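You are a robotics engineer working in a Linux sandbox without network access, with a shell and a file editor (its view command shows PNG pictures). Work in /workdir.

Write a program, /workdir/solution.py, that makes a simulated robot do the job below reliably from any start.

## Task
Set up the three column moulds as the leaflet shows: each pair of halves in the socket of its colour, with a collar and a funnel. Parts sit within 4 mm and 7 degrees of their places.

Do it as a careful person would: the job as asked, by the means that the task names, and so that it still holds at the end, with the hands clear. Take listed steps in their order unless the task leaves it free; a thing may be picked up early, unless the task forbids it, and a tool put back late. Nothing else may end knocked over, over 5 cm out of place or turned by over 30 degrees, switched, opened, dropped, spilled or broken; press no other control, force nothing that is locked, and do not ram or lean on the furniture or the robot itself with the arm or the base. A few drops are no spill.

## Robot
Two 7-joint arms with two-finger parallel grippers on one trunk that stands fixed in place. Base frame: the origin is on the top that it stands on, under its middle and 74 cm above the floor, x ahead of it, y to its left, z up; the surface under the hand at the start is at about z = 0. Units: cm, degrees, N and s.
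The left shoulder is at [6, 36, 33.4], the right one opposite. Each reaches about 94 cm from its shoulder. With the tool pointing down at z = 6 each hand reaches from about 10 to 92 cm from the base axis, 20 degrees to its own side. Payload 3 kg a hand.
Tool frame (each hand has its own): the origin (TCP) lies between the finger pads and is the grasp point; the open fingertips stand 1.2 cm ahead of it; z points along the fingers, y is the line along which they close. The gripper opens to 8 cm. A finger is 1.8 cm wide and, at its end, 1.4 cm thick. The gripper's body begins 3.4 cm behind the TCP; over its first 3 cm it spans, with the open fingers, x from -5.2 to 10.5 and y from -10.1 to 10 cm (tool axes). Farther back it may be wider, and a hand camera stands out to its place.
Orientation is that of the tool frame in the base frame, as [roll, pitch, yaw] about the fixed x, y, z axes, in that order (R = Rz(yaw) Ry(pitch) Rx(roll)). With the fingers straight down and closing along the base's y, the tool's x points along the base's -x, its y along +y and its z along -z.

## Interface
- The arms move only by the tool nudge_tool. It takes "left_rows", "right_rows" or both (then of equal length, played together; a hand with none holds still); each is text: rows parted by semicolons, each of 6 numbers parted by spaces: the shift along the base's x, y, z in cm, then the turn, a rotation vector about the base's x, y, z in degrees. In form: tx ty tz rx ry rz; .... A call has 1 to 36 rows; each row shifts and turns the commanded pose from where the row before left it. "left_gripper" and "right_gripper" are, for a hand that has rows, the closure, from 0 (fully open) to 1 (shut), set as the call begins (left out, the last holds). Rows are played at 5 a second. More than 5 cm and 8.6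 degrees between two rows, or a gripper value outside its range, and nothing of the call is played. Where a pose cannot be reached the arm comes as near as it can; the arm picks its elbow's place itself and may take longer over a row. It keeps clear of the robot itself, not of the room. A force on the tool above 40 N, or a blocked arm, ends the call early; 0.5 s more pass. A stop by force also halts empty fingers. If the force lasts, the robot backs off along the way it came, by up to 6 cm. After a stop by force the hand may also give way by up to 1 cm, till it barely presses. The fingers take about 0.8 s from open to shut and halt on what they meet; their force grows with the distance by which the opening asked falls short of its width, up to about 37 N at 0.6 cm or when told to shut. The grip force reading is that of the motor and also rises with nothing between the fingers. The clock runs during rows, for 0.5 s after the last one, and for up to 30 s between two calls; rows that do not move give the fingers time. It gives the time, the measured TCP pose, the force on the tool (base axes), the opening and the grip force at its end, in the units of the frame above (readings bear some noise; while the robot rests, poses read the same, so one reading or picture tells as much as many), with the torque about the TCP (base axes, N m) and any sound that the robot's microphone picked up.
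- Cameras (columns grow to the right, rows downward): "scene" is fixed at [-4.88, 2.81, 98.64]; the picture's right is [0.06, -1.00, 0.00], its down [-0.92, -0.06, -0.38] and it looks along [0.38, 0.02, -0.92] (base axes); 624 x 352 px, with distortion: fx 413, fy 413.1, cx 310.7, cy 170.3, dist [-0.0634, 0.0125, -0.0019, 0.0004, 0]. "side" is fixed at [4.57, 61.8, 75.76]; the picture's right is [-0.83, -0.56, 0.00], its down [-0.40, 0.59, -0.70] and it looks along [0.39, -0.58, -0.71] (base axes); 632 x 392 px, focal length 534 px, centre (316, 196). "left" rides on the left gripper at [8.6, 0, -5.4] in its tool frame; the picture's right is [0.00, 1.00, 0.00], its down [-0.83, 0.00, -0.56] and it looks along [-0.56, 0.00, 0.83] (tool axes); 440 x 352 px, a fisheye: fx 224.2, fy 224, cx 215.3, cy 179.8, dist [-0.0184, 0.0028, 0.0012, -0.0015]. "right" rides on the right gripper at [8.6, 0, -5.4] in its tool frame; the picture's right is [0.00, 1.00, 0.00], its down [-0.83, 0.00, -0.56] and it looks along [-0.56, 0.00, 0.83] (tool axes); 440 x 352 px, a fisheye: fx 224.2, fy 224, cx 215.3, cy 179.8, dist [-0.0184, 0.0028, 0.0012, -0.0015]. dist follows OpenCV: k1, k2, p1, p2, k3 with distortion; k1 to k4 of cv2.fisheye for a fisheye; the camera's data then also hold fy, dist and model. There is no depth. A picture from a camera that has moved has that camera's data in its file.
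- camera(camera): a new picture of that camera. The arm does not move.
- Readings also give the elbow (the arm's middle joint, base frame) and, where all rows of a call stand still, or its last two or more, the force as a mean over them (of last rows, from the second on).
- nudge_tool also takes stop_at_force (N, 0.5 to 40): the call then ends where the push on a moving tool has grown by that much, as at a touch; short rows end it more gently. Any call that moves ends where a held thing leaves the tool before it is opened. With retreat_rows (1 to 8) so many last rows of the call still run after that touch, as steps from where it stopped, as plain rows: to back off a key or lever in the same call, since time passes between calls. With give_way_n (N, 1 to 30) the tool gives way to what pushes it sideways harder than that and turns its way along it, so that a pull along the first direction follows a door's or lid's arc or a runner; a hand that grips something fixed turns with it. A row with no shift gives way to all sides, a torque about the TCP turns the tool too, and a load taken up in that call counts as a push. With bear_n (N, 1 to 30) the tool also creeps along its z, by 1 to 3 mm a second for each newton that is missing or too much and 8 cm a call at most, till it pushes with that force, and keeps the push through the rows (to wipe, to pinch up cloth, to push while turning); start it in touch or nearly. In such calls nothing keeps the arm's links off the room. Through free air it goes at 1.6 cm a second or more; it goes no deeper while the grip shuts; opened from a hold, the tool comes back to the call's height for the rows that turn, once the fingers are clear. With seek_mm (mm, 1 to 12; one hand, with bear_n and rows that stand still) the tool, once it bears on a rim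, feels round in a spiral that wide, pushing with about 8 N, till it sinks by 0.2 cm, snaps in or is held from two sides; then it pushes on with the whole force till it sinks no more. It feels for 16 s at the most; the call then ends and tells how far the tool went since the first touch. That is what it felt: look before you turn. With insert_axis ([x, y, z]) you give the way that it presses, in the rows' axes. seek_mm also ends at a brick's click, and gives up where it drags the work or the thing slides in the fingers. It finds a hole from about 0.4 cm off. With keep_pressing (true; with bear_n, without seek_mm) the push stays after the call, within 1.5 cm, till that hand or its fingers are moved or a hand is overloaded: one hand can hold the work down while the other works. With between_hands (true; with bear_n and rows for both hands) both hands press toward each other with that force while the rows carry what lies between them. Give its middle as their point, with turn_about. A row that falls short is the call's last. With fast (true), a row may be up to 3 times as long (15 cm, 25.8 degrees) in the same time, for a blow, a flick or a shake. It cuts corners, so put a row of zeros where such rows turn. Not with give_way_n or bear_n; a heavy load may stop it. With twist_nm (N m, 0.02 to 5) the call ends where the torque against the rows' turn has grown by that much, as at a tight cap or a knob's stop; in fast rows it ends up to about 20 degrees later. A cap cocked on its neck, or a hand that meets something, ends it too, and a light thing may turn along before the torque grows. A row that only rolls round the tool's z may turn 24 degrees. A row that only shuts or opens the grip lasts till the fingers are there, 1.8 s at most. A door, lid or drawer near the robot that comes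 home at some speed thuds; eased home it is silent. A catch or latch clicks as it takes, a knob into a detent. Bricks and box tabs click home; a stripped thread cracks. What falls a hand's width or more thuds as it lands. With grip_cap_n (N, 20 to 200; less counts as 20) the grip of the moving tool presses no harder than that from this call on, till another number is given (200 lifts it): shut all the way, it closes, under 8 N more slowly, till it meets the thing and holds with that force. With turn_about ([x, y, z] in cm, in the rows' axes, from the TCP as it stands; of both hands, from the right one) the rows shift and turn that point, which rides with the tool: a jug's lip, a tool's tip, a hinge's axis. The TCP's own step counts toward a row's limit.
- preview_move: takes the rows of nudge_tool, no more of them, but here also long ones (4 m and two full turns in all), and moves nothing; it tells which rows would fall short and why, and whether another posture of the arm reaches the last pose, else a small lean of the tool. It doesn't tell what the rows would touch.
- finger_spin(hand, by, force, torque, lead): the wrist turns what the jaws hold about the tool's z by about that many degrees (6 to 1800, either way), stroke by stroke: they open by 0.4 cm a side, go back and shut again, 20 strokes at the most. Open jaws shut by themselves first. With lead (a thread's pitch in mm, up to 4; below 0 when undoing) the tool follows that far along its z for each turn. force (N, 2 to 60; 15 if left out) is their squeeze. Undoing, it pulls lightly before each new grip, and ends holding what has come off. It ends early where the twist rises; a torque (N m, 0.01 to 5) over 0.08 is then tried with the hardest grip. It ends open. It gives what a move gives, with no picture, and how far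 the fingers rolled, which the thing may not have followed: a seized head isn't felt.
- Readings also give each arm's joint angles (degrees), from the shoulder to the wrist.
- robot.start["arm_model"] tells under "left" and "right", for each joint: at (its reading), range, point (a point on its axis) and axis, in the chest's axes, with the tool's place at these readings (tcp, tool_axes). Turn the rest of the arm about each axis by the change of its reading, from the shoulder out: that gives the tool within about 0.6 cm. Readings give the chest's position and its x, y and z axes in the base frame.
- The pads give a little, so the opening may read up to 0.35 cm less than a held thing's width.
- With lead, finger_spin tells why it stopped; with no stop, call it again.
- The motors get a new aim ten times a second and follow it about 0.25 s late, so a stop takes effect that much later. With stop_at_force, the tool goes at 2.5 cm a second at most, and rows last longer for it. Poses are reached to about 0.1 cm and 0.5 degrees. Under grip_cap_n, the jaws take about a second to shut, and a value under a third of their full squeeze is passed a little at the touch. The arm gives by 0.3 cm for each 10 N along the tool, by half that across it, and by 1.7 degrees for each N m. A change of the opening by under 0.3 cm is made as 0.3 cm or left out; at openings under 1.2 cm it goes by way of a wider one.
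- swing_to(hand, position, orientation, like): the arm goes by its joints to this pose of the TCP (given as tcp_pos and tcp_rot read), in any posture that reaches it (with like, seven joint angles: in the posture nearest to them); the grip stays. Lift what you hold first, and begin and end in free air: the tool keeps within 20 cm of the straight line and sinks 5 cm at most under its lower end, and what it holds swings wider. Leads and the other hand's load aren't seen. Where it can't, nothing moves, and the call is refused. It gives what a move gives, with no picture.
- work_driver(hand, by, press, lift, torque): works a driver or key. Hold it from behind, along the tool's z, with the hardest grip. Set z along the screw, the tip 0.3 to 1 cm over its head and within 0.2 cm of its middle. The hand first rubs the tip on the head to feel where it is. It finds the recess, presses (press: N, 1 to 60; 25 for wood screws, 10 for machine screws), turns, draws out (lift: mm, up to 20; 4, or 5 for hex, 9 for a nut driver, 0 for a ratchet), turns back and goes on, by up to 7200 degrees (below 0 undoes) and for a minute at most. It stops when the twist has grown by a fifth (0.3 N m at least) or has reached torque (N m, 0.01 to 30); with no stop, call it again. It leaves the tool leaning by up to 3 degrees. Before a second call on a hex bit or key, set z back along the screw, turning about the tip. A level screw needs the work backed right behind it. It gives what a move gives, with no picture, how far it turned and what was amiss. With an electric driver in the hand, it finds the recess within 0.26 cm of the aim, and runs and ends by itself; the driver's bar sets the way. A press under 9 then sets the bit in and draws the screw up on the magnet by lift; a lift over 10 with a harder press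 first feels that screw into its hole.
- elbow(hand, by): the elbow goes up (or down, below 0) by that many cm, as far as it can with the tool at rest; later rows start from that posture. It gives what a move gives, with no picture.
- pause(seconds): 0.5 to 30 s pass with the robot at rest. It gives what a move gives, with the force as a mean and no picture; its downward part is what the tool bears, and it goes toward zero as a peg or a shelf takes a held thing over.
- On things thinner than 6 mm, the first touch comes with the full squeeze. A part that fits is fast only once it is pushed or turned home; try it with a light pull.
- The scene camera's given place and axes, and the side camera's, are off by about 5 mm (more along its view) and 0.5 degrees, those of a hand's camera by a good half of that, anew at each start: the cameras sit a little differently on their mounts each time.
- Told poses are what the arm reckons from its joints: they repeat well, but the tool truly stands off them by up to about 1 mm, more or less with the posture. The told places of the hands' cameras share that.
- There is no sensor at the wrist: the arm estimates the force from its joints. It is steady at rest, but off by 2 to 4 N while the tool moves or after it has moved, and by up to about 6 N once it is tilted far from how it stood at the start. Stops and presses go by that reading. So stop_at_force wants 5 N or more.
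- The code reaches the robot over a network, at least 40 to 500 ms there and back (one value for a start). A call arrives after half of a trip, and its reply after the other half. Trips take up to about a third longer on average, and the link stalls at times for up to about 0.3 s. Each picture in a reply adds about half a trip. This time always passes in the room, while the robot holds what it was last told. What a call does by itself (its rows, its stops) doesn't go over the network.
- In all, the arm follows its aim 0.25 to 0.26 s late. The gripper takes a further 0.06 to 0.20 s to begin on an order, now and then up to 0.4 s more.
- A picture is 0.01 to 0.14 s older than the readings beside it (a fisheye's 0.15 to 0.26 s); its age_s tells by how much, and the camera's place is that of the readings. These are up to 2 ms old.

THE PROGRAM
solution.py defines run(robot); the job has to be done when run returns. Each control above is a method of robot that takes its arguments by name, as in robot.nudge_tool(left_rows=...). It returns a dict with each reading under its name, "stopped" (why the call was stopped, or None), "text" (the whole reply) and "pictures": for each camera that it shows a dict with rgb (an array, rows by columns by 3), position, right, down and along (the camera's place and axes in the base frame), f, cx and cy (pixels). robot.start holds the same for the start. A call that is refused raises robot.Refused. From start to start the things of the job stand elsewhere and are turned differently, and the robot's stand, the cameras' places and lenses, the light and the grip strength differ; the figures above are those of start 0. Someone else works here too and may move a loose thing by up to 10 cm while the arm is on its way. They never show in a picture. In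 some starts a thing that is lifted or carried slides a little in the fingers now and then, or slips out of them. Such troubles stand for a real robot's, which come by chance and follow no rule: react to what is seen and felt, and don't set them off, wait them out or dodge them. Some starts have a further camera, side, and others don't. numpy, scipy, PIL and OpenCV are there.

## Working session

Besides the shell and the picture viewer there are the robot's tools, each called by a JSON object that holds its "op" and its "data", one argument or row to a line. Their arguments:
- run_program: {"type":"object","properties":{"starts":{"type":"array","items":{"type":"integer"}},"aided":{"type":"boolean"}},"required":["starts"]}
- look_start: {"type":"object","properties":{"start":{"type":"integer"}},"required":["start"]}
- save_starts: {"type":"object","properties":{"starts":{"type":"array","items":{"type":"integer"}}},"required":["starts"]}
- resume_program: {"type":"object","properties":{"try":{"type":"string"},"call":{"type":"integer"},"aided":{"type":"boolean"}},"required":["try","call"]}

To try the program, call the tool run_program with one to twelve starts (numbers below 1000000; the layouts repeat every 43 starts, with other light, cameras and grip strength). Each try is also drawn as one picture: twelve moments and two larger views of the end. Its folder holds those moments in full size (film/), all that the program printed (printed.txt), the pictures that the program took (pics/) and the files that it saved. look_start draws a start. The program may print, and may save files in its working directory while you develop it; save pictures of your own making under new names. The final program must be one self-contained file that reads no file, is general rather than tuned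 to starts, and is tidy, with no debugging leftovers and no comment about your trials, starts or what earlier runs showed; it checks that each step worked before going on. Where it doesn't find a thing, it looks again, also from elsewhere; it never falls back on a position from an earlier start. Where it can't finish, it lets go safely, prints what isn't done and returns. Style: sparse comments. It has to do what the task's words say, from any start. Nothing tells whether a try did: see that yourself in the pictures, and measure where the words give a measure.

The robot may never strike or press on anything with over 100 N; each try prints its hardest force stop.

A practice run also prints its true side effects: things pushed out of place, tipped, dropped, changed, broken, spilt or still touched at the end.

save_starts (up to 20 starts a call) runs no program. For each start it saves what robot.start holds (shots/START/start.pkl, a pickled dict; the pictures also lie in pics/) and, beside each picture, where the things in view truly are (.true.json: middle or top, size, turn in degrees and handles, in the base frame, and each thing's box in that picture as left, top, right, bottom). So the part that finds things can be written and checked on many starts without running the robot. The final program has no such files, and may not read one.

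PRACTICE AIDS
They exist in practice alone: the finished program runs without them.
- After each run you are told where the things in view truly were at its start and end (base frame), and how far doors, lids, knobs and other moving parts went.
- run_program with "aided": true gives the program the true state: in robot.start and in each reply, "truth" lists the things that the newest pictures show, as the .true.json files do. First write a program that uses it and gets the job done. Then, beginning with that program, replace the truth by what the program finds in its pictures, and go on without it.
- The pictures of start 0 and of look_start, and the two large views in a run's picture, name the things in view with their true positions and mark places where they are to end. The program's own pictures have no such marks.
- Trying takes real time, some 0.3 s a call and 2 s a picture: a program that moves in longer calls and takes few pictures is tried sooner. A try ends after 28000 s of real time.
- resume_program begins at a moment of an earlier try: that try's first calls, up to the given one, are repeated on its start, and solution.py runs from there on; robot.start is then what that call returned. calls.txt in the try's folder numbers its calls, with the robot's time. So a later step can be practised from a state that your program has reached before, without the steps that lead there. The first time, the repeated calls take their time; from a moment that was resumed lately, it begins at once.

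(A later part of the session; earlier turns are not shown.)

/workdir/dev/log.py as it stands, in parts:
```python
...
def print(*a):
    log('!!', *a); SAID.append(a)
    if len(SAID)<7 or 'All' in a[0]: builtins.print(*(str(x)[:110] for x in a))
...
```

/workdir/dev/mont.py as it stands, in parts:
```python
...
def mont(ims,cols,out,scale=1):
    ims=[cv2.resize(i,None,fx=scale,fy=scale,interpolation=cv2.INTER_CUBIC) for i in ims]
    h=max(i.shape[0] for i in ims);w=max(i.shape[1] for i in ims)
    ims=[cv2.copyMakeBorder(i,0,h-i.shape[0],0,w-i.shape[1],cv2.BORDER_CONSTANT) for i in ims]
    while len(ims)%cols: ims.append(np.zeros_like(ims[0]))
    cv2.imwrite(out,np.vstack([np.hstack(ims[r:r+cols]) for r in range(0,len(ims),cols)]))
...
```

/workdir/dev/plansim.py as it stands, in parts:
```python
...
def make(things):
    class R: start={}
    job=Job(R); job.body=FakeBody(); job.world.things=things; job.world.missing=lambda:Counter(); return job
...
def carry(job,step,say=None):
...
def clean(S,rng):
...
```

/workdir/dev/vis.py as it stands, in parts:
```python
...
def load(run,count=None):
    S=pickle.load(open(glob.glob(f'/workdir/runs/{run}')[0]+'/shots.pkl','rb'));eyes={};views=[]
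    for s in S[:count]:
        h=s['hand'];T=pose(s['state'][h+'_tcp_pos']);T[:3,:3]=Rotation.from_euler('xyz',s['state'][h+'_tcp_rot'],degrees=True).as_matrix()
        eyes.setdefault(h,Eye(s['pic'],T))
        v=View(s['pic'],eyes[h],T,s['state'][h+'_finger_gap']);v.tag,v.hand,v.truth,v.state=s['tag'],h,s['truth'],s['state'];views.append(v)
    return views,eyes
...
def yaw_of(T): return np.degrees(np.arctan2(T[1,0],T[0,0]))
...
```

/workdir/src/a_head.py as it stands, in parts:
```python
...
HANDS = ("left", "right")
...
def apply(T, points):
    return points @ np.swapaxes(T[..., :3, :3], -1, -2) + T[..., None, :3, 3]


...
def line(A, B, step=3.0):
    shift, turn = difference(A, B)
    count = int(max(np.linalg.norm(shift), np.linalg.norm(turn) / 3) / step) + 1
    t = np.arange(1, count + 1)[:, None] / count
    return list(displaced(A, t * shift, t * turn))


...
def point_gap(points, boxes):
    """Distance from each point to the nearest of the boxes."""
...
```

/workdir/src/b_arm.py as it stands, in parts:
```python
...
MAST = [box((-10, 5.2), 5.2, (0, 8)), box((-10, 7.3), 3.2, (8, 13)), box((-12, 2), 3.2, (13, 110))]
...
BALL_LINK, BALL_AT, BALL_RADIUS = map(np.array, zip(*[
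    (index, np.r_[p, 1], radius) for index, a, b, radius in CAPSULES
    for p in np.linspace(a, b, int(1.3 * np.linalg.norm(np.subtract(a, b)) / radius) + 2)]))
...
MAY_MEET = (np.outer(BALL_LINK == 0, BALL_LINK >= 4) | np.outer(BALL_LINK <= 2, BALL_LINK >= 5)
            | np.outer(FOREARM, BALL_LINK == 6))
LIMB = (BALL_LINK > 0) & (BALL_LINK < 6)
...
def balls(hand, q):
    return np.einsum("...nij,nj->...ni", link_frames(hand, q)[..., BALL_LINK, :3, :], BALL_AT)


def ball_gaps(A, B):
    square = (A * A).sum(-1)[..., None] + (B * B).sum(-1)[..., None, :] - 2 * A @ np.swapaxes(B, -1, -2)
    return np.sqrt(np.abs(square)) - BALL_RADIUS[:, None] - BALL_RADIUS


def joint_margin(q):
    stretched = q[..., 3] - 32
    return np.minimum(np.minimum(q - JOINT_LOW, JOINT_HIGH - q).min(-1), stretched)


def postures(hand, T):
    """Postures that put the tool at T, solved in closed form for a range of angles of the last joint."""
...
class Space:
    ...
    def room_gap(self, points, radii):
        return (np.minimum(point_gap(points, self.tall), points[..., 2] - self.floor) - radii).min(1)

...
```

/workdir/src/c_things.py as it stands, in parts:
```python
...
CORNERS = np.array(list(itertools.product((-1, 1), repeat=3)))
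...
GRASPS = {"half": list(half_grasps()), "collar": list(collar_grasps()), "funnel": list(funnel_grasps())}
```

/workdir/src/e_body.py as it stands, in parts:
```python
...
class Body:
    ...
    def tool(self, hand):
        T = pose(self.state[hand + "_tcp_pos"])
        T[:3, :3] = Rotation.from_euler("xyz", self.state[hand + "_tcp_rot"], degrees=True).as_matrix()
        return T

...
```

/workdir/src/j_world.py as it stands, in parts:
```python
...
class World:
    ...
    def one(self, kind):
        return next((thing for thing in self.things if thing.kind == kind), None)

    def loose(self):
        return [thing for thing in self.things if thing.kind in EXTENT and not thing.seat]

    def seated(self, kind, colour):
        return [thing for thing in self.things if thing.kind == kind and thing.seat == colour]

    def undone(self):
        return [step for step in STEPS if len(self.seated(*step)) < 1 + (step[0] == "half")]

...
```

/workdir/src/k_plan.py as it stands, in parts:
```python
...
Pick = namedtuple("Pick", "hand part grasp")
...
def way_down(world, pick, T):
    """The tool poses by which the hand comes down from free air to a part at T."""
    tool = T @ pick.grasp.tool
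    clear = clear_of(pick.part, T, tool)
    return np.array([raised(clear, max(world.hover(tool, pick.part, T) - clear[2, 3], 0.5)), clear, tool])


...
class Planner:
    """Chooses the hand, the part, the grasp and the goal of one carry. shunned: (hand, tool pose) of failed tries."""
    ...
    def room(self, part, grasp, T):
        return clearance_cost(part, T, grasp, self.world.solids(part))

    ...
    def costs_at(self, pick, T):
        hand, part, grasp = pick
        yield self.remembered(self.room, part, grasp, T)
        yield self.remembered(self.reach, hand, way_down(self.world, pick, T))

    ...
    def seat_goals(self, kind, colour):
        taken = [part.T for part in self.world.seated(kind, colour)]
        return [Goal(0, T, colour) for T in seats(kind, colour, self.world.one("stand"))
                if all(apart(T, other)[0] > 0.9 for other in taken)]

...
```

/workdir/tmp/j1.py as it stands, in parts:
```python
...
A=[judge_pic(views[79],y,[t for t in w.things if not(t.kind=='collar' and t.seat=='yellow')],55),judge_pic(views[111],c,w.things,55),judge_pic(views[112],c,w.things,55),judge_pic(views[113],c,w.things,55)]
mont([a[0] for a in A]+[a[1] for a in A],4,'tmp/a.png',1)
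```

```bash
cd /workdir && cat > tmp/p6.py <<'E'
import sys; sys.path.insert(0,'dev')
from plansim import *
for S in map(int,sys.argv[1:]):
    th=clean(S,np.random.default_rng(S)); job=make(th); say=[]
    print('==',S,len(th))
    for t in th: print('  ',t,t.T[:3,3],round(yaw_of(t.T)),t.tilt)
    try:
        while job.world.undone() and len(say)<3: carry(job,job.world.undone()[0],say)
    except Setback as e: say.append('!! '+str(e))
    print(say)
E
(OMP_NUM_THREADS=1 timeout 500 python tmp/p6.py 6 22 > tmp/o1 2>&1 &  OMP_NUM_THREADS=1 timeout 500 python tmp/p6.py 41 15 > tmp/o2 2>&1; wait); cat tmp/o1 tmp/o2
```

```text
== 6 16
   stand [20.6  6.   0. ] 3 0
   green half [21.9 36.1  6.3] -90 0
   green half [27.5 28.9  6.3] -90 0
   collar [ 22.3 -13.2   2.4] -88 0
   funnel [ 22.6 -20.6   2.6] 92 0
   yellow half [21.9 28.9  6.3] 90 0
   yellow half [33.1 36.1  6.3] -90 0
   collar [ 28.9 -13.    2.4] -88 0
   funnel [ 29.2 -20.4   2.6] 92 0
   purple half [27.5 36.1  6.3] 90 0
   purple half [33.1 28.9  6.3] 90 0
   collar [ 35.5 -12.8   2.4] -88 0
   funnel [ 35.8 -20.2   2.6] 92 0
   leaflet [51.8 -0.6  0. ] -93 0
   rack [27.5 32.5  0. ] -90 0
   tray [ 29.05 -16.6    0.  ] 92 0
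['r green half w4.0 c3 lean10->green 4s', 'r green half w4.0 c4 lean10->[22. 18.  6.] 12s', 'r green half w4.0 c2 lean0->[22. 18.  6.] 5s']
== 22 16
   stand [24.3 14.9  0. ] -24 0
   green half [21.9 41.1  6.3] -90 0
   green half [27.5 33.9  6.3] -90 0
   collar [ 22.2 -10.4   2.4] -85 0
   funnel [ 22.9 -17.8   2.6] 95 0
   yellow half [21.9 33.9  6.3] 90 0
   yellow half [33.1 41.1  6.3] -90 0
   collar [28.8 -9.9  2.4] -85 0
   funnel [ 29.4 -17.2   2.6] 95 0
   purple half [27.5 41.1  6.3] 90 0
   purple half [33.1 33.9  6.3] 90 0
   collar [35.9 -8.2  2.4] -56 0
   funnel [ 36.  -16.7   2.6] 95 0
   leaflet [53.4 11.3  0. ] -95 0
   rack [27.5 37.5  0. ] 90 0
   tray [ 29.41 -13.4    0.  ] 95 0
['l green half w4.0 c6 lean30->green 4s', 'r green half w4.3 c12 lean20->[20.  2.  6.] 33s', 'r green half w4.4 c0 lean0->[20.  2.  6.] 7s']
== 41 16
   stand [26.4 15.8  0. ] -20 0
   green half [26.9 41.1  6.3] -90 0
   green half [32.5 33.9  6.3] -90 0
   collar [26.8 -7.9  2.4] -90 0
   funnel [ 26.8 -15.3   2.6] 90 0
   yellow half [26.9 33.9  6.3] 90 0
   yellow half [38.1 41.1  6.3] -90 0
   collar [33.4 -8.   2.4] -90 0
   funnel [ 33.4 -15.4   2.6] 90 0
   purple half [32.5 41.1  6.3] 90 0
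   purple half [38.1 33.9  6.3] 90 0
   collar [40.  -8.   2.4] -90 0
   funnel [ 40.  -15.4   2.6] 90 0
   leaflet [56.6  6.9  0. ] -88 0
   rack [32.5 37.5  0. ] -90 0
   tray [ 33.4 -11.6   0. ] 90 0
['l green half w4.0 c4 lean30->green 6s', 'l green half w4.0 c4 lean30->[20.  4.  6.] 18s', 'l green half w4.4 c0 lean0->[20.  4.  6.] 6s']
== 15 16
   stand [29.2 11.9  0. ] -70 0
   green half [21.9 41.1  6.3] -90 0
   green half [27.5 33.9  6.3] -90 0
   collar [ 17.5 -11.8   1.9] -90 34
   funnel [ 20.8 -25.1   1.8] -111 64
   yellow half [21.9 33.9  6.3] 90 0
   yellow half [33.1 41.1  6.3] -90 0
   collar [28.5 -9.9  2.4] -90 0
   funnel [ 28.5 -17.3   2.6] 90 0
   purple half [27.5 41.1  6.3] 90 0
   purple half [33.1 33.9  6.3] 90 0
   collar [34.8 -8.2  2.4] 94 0
   funnel [ 35.1 -17.3   2.6] 90 0
   leaflet [53.5  6.3  0. ] -85 0
   rack [27.5 37.5  0. ] -90 0
   tray [ 31.8 -13.5   0. ] 90 0
['r green half w4.0 c3 lean10->green 2s', 'r green half w4.3 c12 lean20->[18.  2.  6.] 36s', 'r green half w4.4 c1 lean0->green 3s']
```

```bash
cd /workdir && cat > tmp/p7.py <<'E'
import sys; sys.path.insert(0,'dev')
from plansim import *
S=int(sys.argv[1])
th=clean(S,np.random.default_rng(S)); job=make(th); say=[]
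carry(job,job.world.undone()[0],say); print(say)
w=job.world; print([ (str(t),np.linalg.solve(w.one('stand').T,t.T)[:3,3]) for t in w.seated('half','green')])
pl=Planner(w,job.body,[]); goals=pl.seat_goals('half','green'); part=[p for p in w.loose() if p.colour=='green'][0]
for hand in HANDS:
  for g in GRASPS['half']:
    if not g.fits: continue
    pick=Pick(hand,part,g); c=list(pl.costs_at(pick,goals[0].T))
    if np.isfinite(c[0]):
        way=way_down(w,pick,goals[0].T); q=postures(hand,way[-1]); sp=pl.spaces[hand]
        if len(q):
            B=balls(hand,q); own = ball_gaps(B, B)[:, MAY_MEET].min(1); mast = (point_gap(B, MAST) - BALL_RADIUS).min(1) + 1; oth=ball_gaps(B, sp.other).min((1, 2))-1.2; room=sp.room_gap(B[:, LIMB], BALL_RADIUS[LIMB]); m=joint_margin(q)
            i=np.min([own,mast,oth,room,m],0).argmax()
            if min(own[i],mast[i],oth[i],room[i],m[i])>-.5: print(hand,g.tool[:3,3],g.tool[:3,2],g.tool[:3,0],np.round(c,1),np.round([own[i],mast[i],oth[i],room[i],m[i]],1),np.round(list(pl.costs_at(pick,part.T)),1))
E
OMP_NUM_THREADS=1 python tmp/p7.py 6 | head -70
```

```text
['r green half w4.0 c3 lean10->green 3s']
[('green half', array([-8.5,  0.9,  6.7]))]
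left [0.  0.2 3.2] [ 0. -0. -1.] [-0.  1. -0.] [3.1 inf] [12.5  0.7 15.6 11.7  3. ] [inf inf]
left [0.  0.2 3.2] [ 0. -0. -1.] [ 0. -1.  0.] [3.1 inf] [ 7.5  0.7 21.9 11.7  4.7] [inf inf]
left [0.   0.2  5.05] [ 0. -0. -1.] [-0.  1. -0.] [1.4 inf] [11.8  0.7 17.7 13.6  0.9] [ 0. inf]
left [0.   0.2  5.05] [ 0. -0. -1.] [ 0. -1.  0.] [1.4 inf] [ 1.8  0.7 21.8 13.6  8.2] [ 0. inf]
left [0.   0.55 3.2 ] [ 0. -0. -1.] [-0.  1. -0.] [1.7 inf] [ 7.5  0.6 19.8 11.8  5.3] [inf inf]
left [0.   0.55 3.2 ] [ 0. -0. -1.] [ 0. -1.  0.] [1.7 inf] [ 7.4  0.6 21.5 11.8  5.3] [inf inf]
left [0.   0.55 5.05] [ 0. -0. -1.] [-0.  1. -0.] [ 0. inf] [10.5  0.6 18.8 13.6  4.6] [ 0. inf]
left [0.   0.55 5.05] [ 0. -0. -1.] [ 0. -1.  0.] [ 0. inf] [ 1.1  0.6 21.5 13.6 10.1] [ 0. inf]
left [0.  0.9 3.2] [ 0. -0. -1.] [-0.  1. -0.] [1.7 inf] [ 1.   0.6 19.5 11.8 11.2] [inf inf]
left [0.  0.9 3.2] [ 0. -0. -1.] [ 0. -1.  0.] [1.7 inf] [ 7.6  0.6 21.2 11.8  5.9] [inf inf]
left [0.   0.9  5.05] [ 0. -0. -1.] [-0.  1. -0.] [ 0. inf] [ 1.6  0.6 18.5 13.6 10.2] [ 0. inf]
left [0.   0.9  5.05] [ 0. -0. -1.] [ 0. -1.  0.] [ 0. inf] [ 1.6  0.6 21.1 13.6 10.2] [ 0. inf]
left [0.  0.2 3.2] [-0.    0.17 -0.98] [-0.    0.98  0.17] [4.8 inf] [14.   0.9 16.2 11.4  4.4] [inf inf]
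left [0.  0.2 3.2] [-0.    0.17 -0.98] [ 0.   -0.98 -0.17] [4.8 inf] [ 6.5  0.9 25.3 11.4 12.4] [inf inf]
left [0.   0.2  5.19] [-0.    0.17 -0.98] [-0.    0.98  0.17] [1.8 inf] [11.2  0.9 19.2 13.4 12.2] [ 0. inf]
left [0.   0.2  5.19] [-0.    0.17 -0.98] [ 0.   -0.98 -0.17] [1.8 inf] [ 8.5  0.9 24.6 13.4  8. ] [ 0. inf]
left [0.   0.55 3.2 ] [-0.    0.17 -0.98] [-0.    0.98  0.17] [3.2 inf] [ 5.8  0.7 19.9 11.4 10.1] [inf inf]
left [0.   0.55 3.2 ] [-0.    0.17 -0.98] [ 0.   -0.98 -0.17] [3.2 inf] [ 5.8  0.7 25.  11.4 10.1] [inf inf]
left [0.   0.55 5.19] [-0.    0.17 -0.98] [-0.    0.98  0.17] [ 0. inf] [12.6  0.7 15.  13.4 13.3] [ 0. inf]
left [0.   0.55 5.19] [-0.    0.17 -0.98] [ 0.   -0.98 -0.17] [ 0. inf] [ 5.3  0.7 24.8 13.4  1. ] [ 0. inf]
left [0.  0.9 3.2] [-0.    0.17 -0.98] [-0.    0.98  0.17] [3.3 inf] [11.7  0.6 19.7 11.4 15.1] [inf inf]
left [0.  0.9 3.2] [-0.    0.17 -0.98] [ 0.   -0.98 -0.17] [3.3 inf] [13.   0.6 14.4 11.4 14.8] [inf inf]
left [0.   0.9  5.19] [-0.    0.17 -0.98] [-0.    0.98  0.17] [ 0. inf] [12.7  0.6 13.9 13.4  8.5] [ 0. inf]
left [0.   0.9  5.19] [-0.    0.17 -0.98] [ 0.   -0.98 -0.17] [ 0. inf] [12.7  0.6 13.9 13.4  8.5] [ 0. inf]
left [0.   0.55 3.2 ] [ 0.   -0.17 -0.98] [-0.    0.98 -0.17] [1.4 inf] [10.3  0.6 17.3 12.1 11.1] [inf inf]
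left [0.   0.55 3.2 ] [ 0.   -0.17 -0.98] [ 0.   -0.98  0.17] [1.4 inf] [10.3  0.6 17.3 12.1 11.1] [inf inf]
left [0.   0.55 5.19] [ 0.   -0.17 -0.98] [-0.    0.98 -0.17] [0.6 inf] [ 5.   0.6 17.4 14.  15. ] [ 0. inf]
left [0.   0.55 5.19] [ 0.   -0.17 -0.98] [ 0.   -0.98  0.17] [0.6 inf] [ 5.   0.6 17.4 14.   9.3] [ 0. inf]
left [0.  0.9 3.2] [ 0.   -0.17 -0.98] [-0.    0.98 -0.17] [0.6 inf] [ 6.5  0.5 17.  12.2 13.5] [inf inf]
left [0.  0.9 3.2] [ 0.   -0.17 -0.98] [ 0.   -0.98  0.17] [0.6 inf] [ 6.5  0.5 17.  12.2 13.5] [inf inf]
left [0.   0.9  5.19] [ 0.   -0.17 -0.98] [-0.    0.98 -0.17] [ 0. inf] [ 8.4  0.5 17.1 14.1 12.9] [ 0. inf]
left [0.   0.9  5.19] [ 0.   -0.17 -0.98] [ 0.   -0.98  0.17] [ 0. inf] [ 4.5  0.5 17.1 14.1 17.8] [ 0. inf]
left [0.   0.55 5.29] [-0.    0.34 -0.94] [-0.    0.94  0.34] [0.4 inf] [ 6.5  0.8 19.6 12.9  4. ] [ 0. inf]
left [0.   0.55 5.29] [-0.    0.34 -0.94] [ 0.   -0.94 -0.34] [0.4 inf] [ 6.3  0.8 19.  12.9 10.2] [ 0. inf]
left [0.   0.9  5.29] [-0.    0.34 -0.94] [-0.    0.94  0.34] [ 0. inf] [ 1.6  0.6 19.3 12.9 11.7] [ 0. inf]
left [0.   0.9  5.29] [-0.    0.34 -0.94] [ 0.   -0.94 -0.34] [ 0. inf] [ 7.   0.6 18.6 12.9 10.2] [ 0. inf]
left [0.   0.55 3.2 ] [ 0.   -0.34 -0.94] [-0.    0.94 -0.34] [1.4 inf] [ 8.3  0.5 13.2 12.5 21.7] [inf inf]
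left [0.   0.55 3.2 ] [ 0.   -0.34 -0.94] [ 0.   -0.94  0.34] [1.4 inf] [ 7.9  0.5 13.2 12.5 19.9] [inf inf]
left [0.   0.55 5.29] [ 0.   -0.34 -0.94] [-0.    0.94 -0.34] [1.4 inf] [ 9.9  0.6 13.3 14.3 19.6] [inf inf]
left [0.   0.55 5.29] [ 0.   -0.34 -0.94] [ 0.   -0.94  0.34] [1.4 inf] [11.2  0.6 13.3 14.3  4. ] [ 0. inf]
left [0.  0.9 3.2] [ 0.   -0.34 -0.94] [-0.    0.94 -0.34] [ 0. inf] [10.8  0.5 12.9 12.6 19.3] [inf inf]
left [0.  0.9 3.2] [ 0.   -0.34 -0.94] [ 0.   -0.94  0.34] [ 0. inf] [10.8  0.5 12.9 12.6 19.3] [inf inf]
left [0.   0.9  5.29] [ 0.   -0.34 -0.94] [-0.    0.94 -0.34] [ 0. inf] [ 8.7  0.5 13.  14.5 22.7] [inf inf]
left [0.   0.9  5.29] [ 0.   -0.34 -0.94] [ 0.   -0.94  0.34] [ 0. inf] [ 8.4  0.5 13.  14.5 24.9] [ 0. inf]
left [0.   0.55 5.34] [-0.    0.5  -0.87] [-0.    0.87  0.5 ] [0.5 inf] [ 8.7  0.8 20.7 12.5 10.7] [ 0. inf]
left [0.   0.55 5.34] [-0.    0.5  -0.87] [ 0.   -0.87 -0.5 ] [0.5 inf] [ 4.2  0.8 21.1 12.5  4.4] [ 0. inf]
left [0.   0.9  5.34] [-0.    0.5  -0.87] [-0.    0.87  0.5 ] [0.3 inf] [ 8.1  0.6 20.4 12.3 11.9] [ 0. inf]
left [0.   0.9  5.34] [-0.    0.5  -0.87] [ 0.   -0.87 -0.5 ] [0.3 inf] [ 5.   0.6 20.5 12.3  8.3] [ 0. inf]
left [0.  0.9 3.2] [ 0.   -0.5  -0.87] [-0.    0.87 -0.5 ] [0.3 inf] [13.4  0.   9.2 13.1 27.3] [inf inf]
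left [0.  0.9 3.2] [ 0.   -0.5  -0.87] [ 0.   -0.87  0.5 ] [0.3 inf] [12.3  0.   9.2 13.1 29.7] [inf inf]
left [0.   0.9  5.34] [ 0.   -0.5  -0.87] [-0.    0.87 -0.5 ] [0.3 inf] [12.3  0.5  9.1 13.4 14.6] [inf inf]
left [0.   0.9  5.34] [ 0.   -0.5  -0.87] [ 0.   -0.87  0.5 ] [0.3 inf] [12.3  0.5  9.1 14.8 30.8] [1.4 inf]
left [0.   0.55 5.35] [-0.    0.64 -0.77] [-0.    0.77  0.64] [1.5 inf] [ 1.7  0.9 22.1 12.   4.4] [ 0. inf]
left [0.   0.55 5.35] [-0.    0.64 -0.77] [ 0.   -0.77 -0.64] [1.5 inf] [ 2.1  0.9 25.3 12.   5.1] [ 0. inf]
left [0.   0.9  5.35] [-0.    0.64 -0.77] [-0.    0.77  0.64] [1.7 inf] [ 1.4  0.7 21.8 11.8  1.7] [ 0. inf]
left [0.   0.9  5.35] [-0.    0.64 -0.77] [ 0.   -0.77 -0.64] [1.7 inf] [ 1.4  0.7 25.  11.8  1.7] [ 0. inf]
left [0.   0.9  5.35] [ 0.   -0.64 -0.77] [-0.    0.77 -0.64] [0.7 inf] [15.2  0.5  6.  15.1 21.6] [inf 3.7]
left [0.   0.9  5.35] [ 0.   -0.64 -0.77] [ 0.   -0.77  0.64] [0.7 inf] [13.2  0.5  6.  15.1 21.6] [inf  4.]
left [0.   0.55 5.31] [-0.    0.77 -0.64] [-0.    0.64  0.77] [2.5 inf] [ 1.1  0.9 23.8 11.5  0.7] [ 0. inf]
left [0.   0.55 5.31] [-0.    0.77 -0.64] [ 0.   -0.64 -0.77] [2.5 inf] [ 1.1  0.9 30.2 11.5  0.7] [ 0. inf]
left [0.   0.9  5.31] [-0.    0.77 -0.64] [-0.    0.64  0.77] [2.9 inf] [ 0.7  0.7 23.5 11.3  1. ] [ 0. inf]
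left [0.   0.9  5.31] [-0.    0.77 -0.64] [ 0.   -0.64 -0.77] [2.9 inf] [ 1.2  0.7 29.9 11.3  0.8] [ 0. inf]
left [0.   0.9  5.31] [ 0.   -0.77 -0.64] [-0.    0.64 -0.77] [0.9 inf] [10.4  0.5  4.   5.4  1.2] [ inf -0.2]
left [0.   0.9  5.31] [ 0.   -0.77 -0.64] [ 0.   -0.64  0.77] [0.9 inf] [10.   0.5  4.   5.4  1.2] [ inf -0.4]
right [0.  0.2 3.2] [ 0. -0. -1.] [-0.  1. -0.] [3.1 inf] [10.2  0.7 13.2 11.7 21.7] [inf inf]
right [0.  0.2 3.2] [ 0. -0. -1.] [ 0. -1.  0.] [3.1 inf] [11.1  0.7 12.4 11.7  1.6] [inf inf]
right [0.   0.2  5.05] [ 0. -0. -1.] [-0.  1. -0.] [1.4 inf] [ 9.9  0.7 13.1 13.6 21.5] [ 0. inf]
right [0.   0.2  5.05] [ 0. -0. -1.] [ 0. -1.  0.] [1.4 inf] [ 8.5  0.7 12.1 13.6 25. ] [ 0. inf]
```

```bash
cd /workdir && (OMP_NUM_THREADS=1 python tmp/p7.py 22 | grep -v "inf\] \[.*inf" | head -30 > tmp/o1 & OMP_NUM_THREADS=1 python tmp/p7.py 41 | awk 'NR<3 || NR%5==0' | head -40 > tmp/o2; wait; cat tmp/o1 tmp/o2); grep -l preview runs/*/calls.txt | head; ls dev tmp
```

```text
['l green half w4.0 c6 lean30->green 4s']
[('green half', array([-8.5, -0.9,  6.7]))]
left [0.   0.55 5.35] [-0.    0.64 -0.77] [-0.    0.77  0.64] [1.5 5. ] [ 4.4  5.  22.1 12.   4. ] [ 0. inf]
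left [0.   0.55 5.35] [-0.    0.64 -0.77] [ 0.   -0.77 -0.64] [1.5 5.2] [ 4.4  5.  22.1 12.   4. ] [ 0. inf]
left [0.   0.9  5.35] [-0.    0.64 -0.77] [-0.    0.77  0.64] [1.7 5.7] [ 4.1  5.2 22.4 11.8  3.6] [ 0. inf]
left [0.   0.9  5.35] [-0.    0.64 -0.77] [ 0.   -0.77 -0.64] [1.7 5.6] [ 4.1  5.2 22.4 11.8  3.6] [ 0. inf]
left [0.   0.55 5.31] [-0.    0.77 -0.64] [-0.    0.64  0.77] [2.5 3.5] [ 5.   3.6 19.5 11.5  9.2] [ 0. inf]
left [0.   0.55 5.31] [-0.    0.77 -0.64] [ 0.   -0.64 -0.77] [2.5 3.7] [ 5.6  3.6 19.5 11.5  8.9] [ 0. inf]
left [0.   0.9  5.31] [-0.    0.77 -0.64] [-0.    0.64  0.77] [2.9 3.4] [ 6.5  3.7 19.8 11.3  7.8] [ 0. inf]
left [0.   0.9  5.31] [-0.    0.77 -0.64] [ 0.   -0.64 -0.77] [2.9 3.5] [ 8.   3.7 19.8 11.3  7.8] [ 0. inf]
['l green half w4.0 c4 lean30->green 5s']
[('green half', array([-8.5, -0.9,  6.7]))]
left [0.   0.2  5.05] [ 0. -0. -1.] [-0.  1. -0.] [1.4 inf] [ 2.8 15.9 36.6 13.6  3.1] [ 0. inf]
left [0.   0.55 5.05] [ 0. -0. -1.] [ 0. -1.  0.] [ 0. inf] [ 2.6 10.9 33.8 13.6  3.9] [ 0. inf]
left [0.  0.2 3.2] [-0.    0.17 -0.98] [-0.    0.98  0.17] [4.8 inf] [ 6.2 11.6 25.9 11.4  7.8] [inf inf]
left [0.   0.55 3.2 ] [-0.    0.17 -0.98] [ 0.   -0.98 -0.17] [3.2 inf] [ 5.9  9.1 26.4 11.4  8.2] [inf inf]
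left [0.   0.9  5.19] [-0.    0.17 -0.98] [-0.    0.98  0.17] [ 0. inf] [ 6.4 12.9 26.7 13.4  4.9] [ 0. inf]
left [0.   0.55 5.19] [ 0.   -0.17 -0.98] [ 0.   -0.98  0.17] [0.6 inf] [ 5.2 12.6 34.5 13.4  8.3] [ 0. inf]
left [0.   0.55 3.2 ] [ 0.   -0.34 -0.94] [-0.    0.94 -0.34] [4.7 inf] [ 0.1 18.6 44.2  9.4  0. ] [ inf 13.7]
left [0.  0.9 3.2] [ 0.   -0.34 -0.94] [ 0.   -0.94  0.34] [ 0. inf] [ 0.2 13.9 36.4  9.4  0.2] [inf 9.3]
left [0.   0.9  5.34] [-0.    0.5  -0.87] [-0.    0.87  0.5 ] [0.3 inf] [ 3.9  1.2 25.1 12.3  1.3] [ 0. inf]
left [0.   0.55 5.35] [-0.    0.64 -0.77] [ 0.   -0.77 -0.64] [1.5 3.8] [ 5.1  7.8 22.5 12.   4.8] [ 0. inf]
left [0.   0.55 5.31] [-0.    0.77 -0.64] [-0.    0.64  0.77] [2.5 0.1] [ 7.1  6.6 19.8 11.5  9.4] [ 0. inf]
left [0.  0.9 3.2] [ 0.   -0.77 -0.64] [ 0.   -0.64  0.77] [0.9 inf] [ 1.3 19.2 41.1  5.5  4.5] [ inf -0.1]
right [0.  0.2 3.2] [ 0. -0. -1.] [ 0. -1.  0.] [3.1 inf] [18.2  6.7  3.9 11.7 15.9] [inf inf]
right [0.   0.55 5.05] [ 0. -0. -1.] [-0.  1. -0.] [ 0. inf] [18.3  6.4  3.7 13.6 12.4] [ 0. inf]
right [0.   0.9  5.05] [ 0. -0. -1.] [ 0. -1.  0.] [ 0. inf] [18.4  8.   3.6 13.6 15.9] [ 0. inf]
right [0.   0.55 3.2 ] [-0.    0.17 -0.98] [-0.    0.98  0.17] [3.2 inf] [18.6 10.2  4.7 11.4 41.9] [inf inf]
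right [0.  0.9 3.2] [-0.    0.17 -0.98] [ 0.   -0.98 -0.17] [3.3 inf] [17.4  5.   4.5 11.4 47.1] [inf inf]
right [0.   0.55 5.19] [ 0.   -0.17 -0.98] [-0.    0.98 -0.17] [0.6 inf] [18.6  9.4  3.3 14.  23.4] [ 0. inf]
right [0.   0.9  5.19] [ 0.   -0.17 -0.98] [ 0.   -0.98  0.17] [ 0. inf] [18.6 11.8  3.3 14.1  4.7] [ 0. inf]
right [0.   0.55 3.2 ] [ 0.   -0.34 -0.94] [-0.    0.94 -0.34] [4.7 inf] [18.4 13.8  2.5 12.5 47.4] [inf inf]
right [0.  0.9 3.2] [ 0.   -0.34 -0.94] [ 0.   -0.94  0.34] [ 0. inf] [16.3 13.9  2.3 12.5  3.7] [inf inf]
right [0.   0.9  5.34] [-0.    0.5  -0.87] [-0.    0.87  0.5 ] [0.3 inf] [16.  10.1  6.4 12.3 35.8] [ 0. inf]
right [0.   0.55 5.35] [-0.    0.64 -0.77] [ 0.   -0.77 -0.64] [1.5 inf] [17.4  7.8  7.2 12.   8. ] [ 0. inf]
right [0.   0.55 5.31] [-0.    0.77 -0.64] [-0.    0.64  0.77] [ 2.5 10.8] [18.5  6.6  7.6  7.8 12.2] [ 0. inf]
right [0.  0.9 3.2] [ 0.   -0.77 -0.64] [ 0.   -0.64  0.77] [0.9 inf] [10.4 12.7  0.1  5.6 28.9] [inf inf]
runs/005_start0/calls.txt
runs/006_start0/calls.txt
dev:
base.py
build.sh
e1.py
e2.py
ed.py
kin0.py
kin1.py
log.py
meas.py
meas2.py
meas3.py
mont.py
ov.py
ov2.py
plansim.py
scanjob.py
show.py
stub0.py
stubjob.py
sum.sh
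vis.py
why.sh

tmp:
a.png
b.png
c1.py
c2.py
c3.py
col.py
col2.py
col3.py
cols.pkl
cols2.pkl
d1.py
d_plan_old.py
j1.py
k.py
o1
o1.txt
o2
o2.txt
ov0.png
ov1.png
ov2.png
ov3.png
p1.py
p2.py
p3.py
p4.py
p5.py
p6.py
p7.py
pr.py
standfit.pkl
standfit2.pkl
t1.py
t2.py
t3.py
t4.py
t5.py
t6.py
t7.py
t8.py
w12.pkl
```

View /workdir/shots/6/pics/000_side.png

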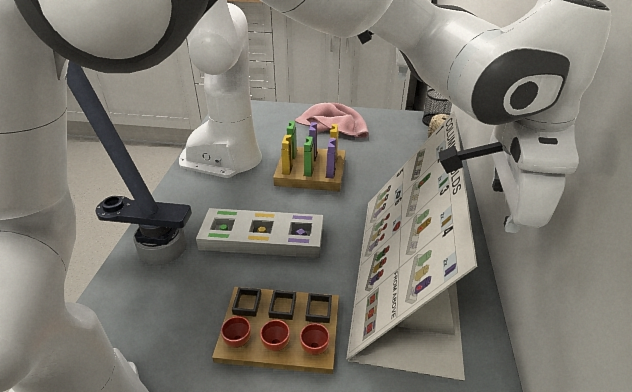

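```bash
cd /workdir && cat > tmp/m1.py <<'E'
import sys; sys.path.insert(0,'dev')
from vis import *
ims=[]
for S in range(0,30):
    f=f'shots/{S}/pics/000_side.png'
    try: d=json.load(open(f[:-4]+'.json'))
    except Exception: continue
    print(S,np.round(d['position']),end='; ')
print(d)
E
python tmp/m1.py; cat dev/mont.py; grep -m3 preview runs/006_start0/calls.txt | cut -c1-300; head -c 1500 runs/006_start0/printed.txt
```

```text
0 [ 5. 62. 76.]; 1 [  9. -68.  75.]; 2 [  6. -69.  74.]; 3 [ 6. 68. 74.]; 4 [ 4. 73. 68.]; 5 [ -3. -70.  76.]; 6 [ 41. -61.  67.]; 7 [34. 66. 74.]; 8 [ 11. -64.  45.]; 9 [13. 71. 85.]; 10 [ 12. 108.  84.]; 11 [ 3. 61. 74.]; 12 [ 19. -79.  65.]; 13 [ 2. 85. 39.]; 14 [18. 83. 68.]; 15 [11. 77. 75.]; 16 [-32. -39. 118.]; 17 [-5. 88. 43.]; 18 [ 8. 78. 78.]; 19 [ 27. -76.  66.]; 20 [28. 67. 79.]; 21 [10. 63. 66.]; 22 [ 8. 78. 76.]; 23 [30. 59. 79.]; 24 [ 61. -97. 141.]; 25 [29. 61. 76.]; 26 [ 42. -63.  78.]; 27 [-8. 98. 67.]; 28 [13. 70. 73.]; 29 [  5. -81.  34.]; {'position': [5.44, -81.15, 34.1], 'right': [0.9265, -0.3764, 0.0], 'down': [-0.0868, -0.2136, -0.973], 'along': [0.3663, 0.9015, -0.2306], 'f': 538.5, 'cx': 316.0, 'cy': 196.0, 'age_s': 0.044}
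import sys,cv2,numpy as np
def mont(ims,cols,out,scale=1):
    ims=[cv2.resize(i,None,fx=scale,fy=scale,interpolation=cv2.INTER_CUBIC) for i in ims]
    h=max(i.shape[0] for i in ims);w=max(i.shape[1] for i in ims)
    ims=[cv2.copyMakeBorder(i,0,h-i.shape[0],0,w-i.shape[1],cv2.BORDER_CONSTANT) for i in ims]
    while len(ims)%cols: ims.append(np.zeros_like(ims[0]))
    cv2.imwrite(out,np.vstack([np.hstack(ims[r:r+cols]) for r in range(0,len(ims),cols)]))
if __name__=='__main__':
    mont([cv2.putText(cv2.imread(f),f.split('/')[-1][:-4],(3,14),0,.45,(0,0,255),1) for f in sys.argv[4:]],int(sys.argv[2]),sys.argv[1],float(sys.argv[3]))
26 30.4 s preview_move
27 30.7 s preview_move
28 30.9 s preview_move
swing [  0 -25   0 125   0  80   0] [48.17 36.   46.28] [48.15, 36.04, 46.27] [-179.9, 0.1, -180.0] F [0.5, -0.9, -0.1] q [-0.2, -25.1, 0.1, 125.1, 0.1, 79.9, -0.1] None t 1.3
time_s: 1.3
left_tcp_pos: [48.15, 36.04, 46.27]
left_tcp_rot: [-179.9, 0.1, -180.0]
left_ft_force: [0.5, -0.9, -0.1]
left_moment: [0.1, -0.16, -0.05]
left_finger_gap: 8.0
left_grasp_force: 0.1
left_joint angles: [-0.2, -25.1, 0.1, 125.1, 0.1, 79.9, -0.1]
left_elbow: [0.0, 36.01, 65.49]
right_tcp_pos: [50.6, -12.58, 27.24]
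right_tcp_rot: [-180.0, 0.0, -179.9]
right_ft_force: [-0.2, 0.1, 0.0]
right_moment: [-0.02, -0.01, -0.01]
right_finger_gap: 8.0
right_grasp_force: 0.1
right_joint angles: [22.8, -3.4, 4.9, 131.9, 0.3, 51.5, 27.4]
right_elbow: [11.6, -32.91, 65.4]
chest position: [-0.0, 0.02, 33.4]
chest axes: [[1.0, 0.0001, 0.0], [-0.0001, 1.0, 0.0], [0.0, 0.0, 1.0]]
swing [  0 -30 -45 120   0  80   0] [36.13 69.11 47.43] [36.14, 69.09, 47.39] [-159.4, 2.0, -138.5] F [0.5, -1.4, 0.3] q [-1.5, -29.2, -43.9, 120.0, 0.9, 80.1, -1.0] None t 4.2
swing [  0 -30 -90 120 -25  70   0] [ 0.5  87.47 29.03] [0.52, 87.39, 29.02] [-171.9, -5.9, -103.0] F [1.2, -0.5, 1.5] q [-0.3, -28.7, -90.2, 120.3, -23.5, 69.5, -0.9] None t 6.4
pause [0.56, 87.4, 28.99] [-172.0, -6.0, -103.1] F [1.0, -0.4, 1.5] q [0.0, -28.6, -90.3, 120.2, -23.6, 69.5, -0.9] None t 7.6
swing [ 22 -20   0 125   0  75  20] [ 47.7  -19.15  43.25] [47.81, -19.02, 43.24] [179.9, -0.1, -178.3] F [-1.5, -1.0, -0.6] q [22.7, -19.7, -0.6, 124.7, -0.1, 75.1
```

```bash
cd /workdir && cat > tmp/m1.py <<'E'
import sys; sys.path.insert(0,'dev')
from vis import *
ims=[]
def edges(b):
    F,h=b; C=apply(F,CORNERS*h)
    return [(C[i],C[j]) for i in range(8) for j in range(i) if (CORNERS[i]!=CORNERS[j]).sum()==1]
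exec(sys.argv[1]) if len(sys.argv)>1 else 0
for S in (29,13,8,17,24,7):
    f=f'shots/{S}/pics/000_side.png'; d=json.load(open(f[:-4]+'.json')); im=cv2.imread(f); k=3
    im=cv2.resize(im,None,fx=k,fy=k,interpolation=cv2.INTER_CUBIC)
    def pr(p):
        v=np.array(p)-d['position']; z=v@d['along']; return (np.array([d['cx']+d['f']*(v@d['right'])/z,d['cy']+d['f']*(v@d['down'])/z])+.5)*k
    for b in MAST:
        for a,c in edges(b):
            c=np.minimum(c,(99,99,45));a=np.minimum(a,(99,99,45)); cv2.line(im,tuple(pr(a).astype(int)),tuple(pr(c).astype(int)),(0,0,255),1)
    u=pr((0,0,17)).astype(int); im=cv2.copyMakeBorder(im,400,400,400,400,0); ims.append(im[u[1]+400-330:u[1]+400+330,u[0]+400-250:u[0]+400+250])
mont(ims,3,'tmp/a.png')
E
python tmp/m1.py; grep -A6 -i preview runs/006_start0/printed.txt | cut -c1-400 | head -30
```

```text
(no output)
```

View /workdir/tmp/a.png

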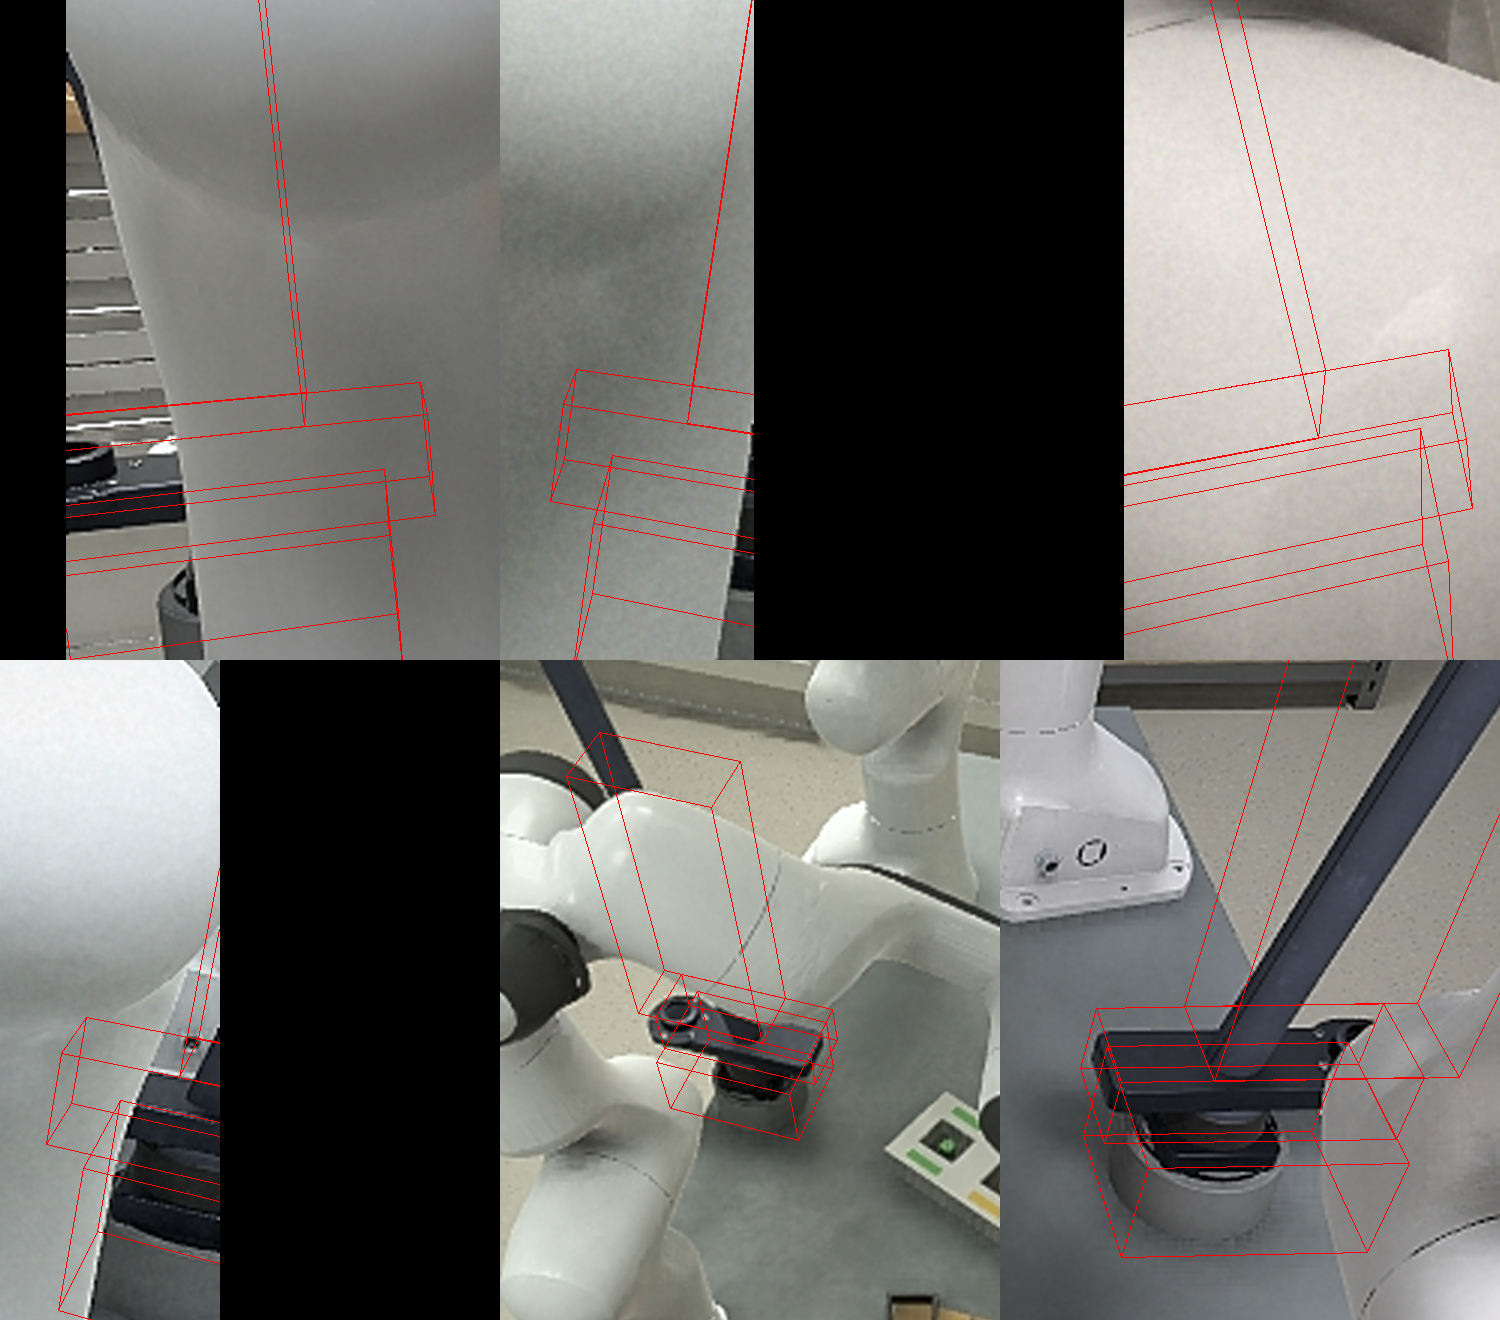

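```bash
cd /workdir && sed -i 's/for S in (29,13,8,17,24,7)/for S in (6,7,19,20,23,26)/; s/c=np.minimum(c,(99,99,45));a=np.minimum(a,(99,99,45)); //' tmp/m1.py && python tmp/m1.py "MAST=[box(5,5,(0,5)),box((-10,7),2.6,(8,10.5)),box(1.3,1,(0,45),pose((0,0,10.5),(0,-15,0)))]"
```

```text
(no output)
```

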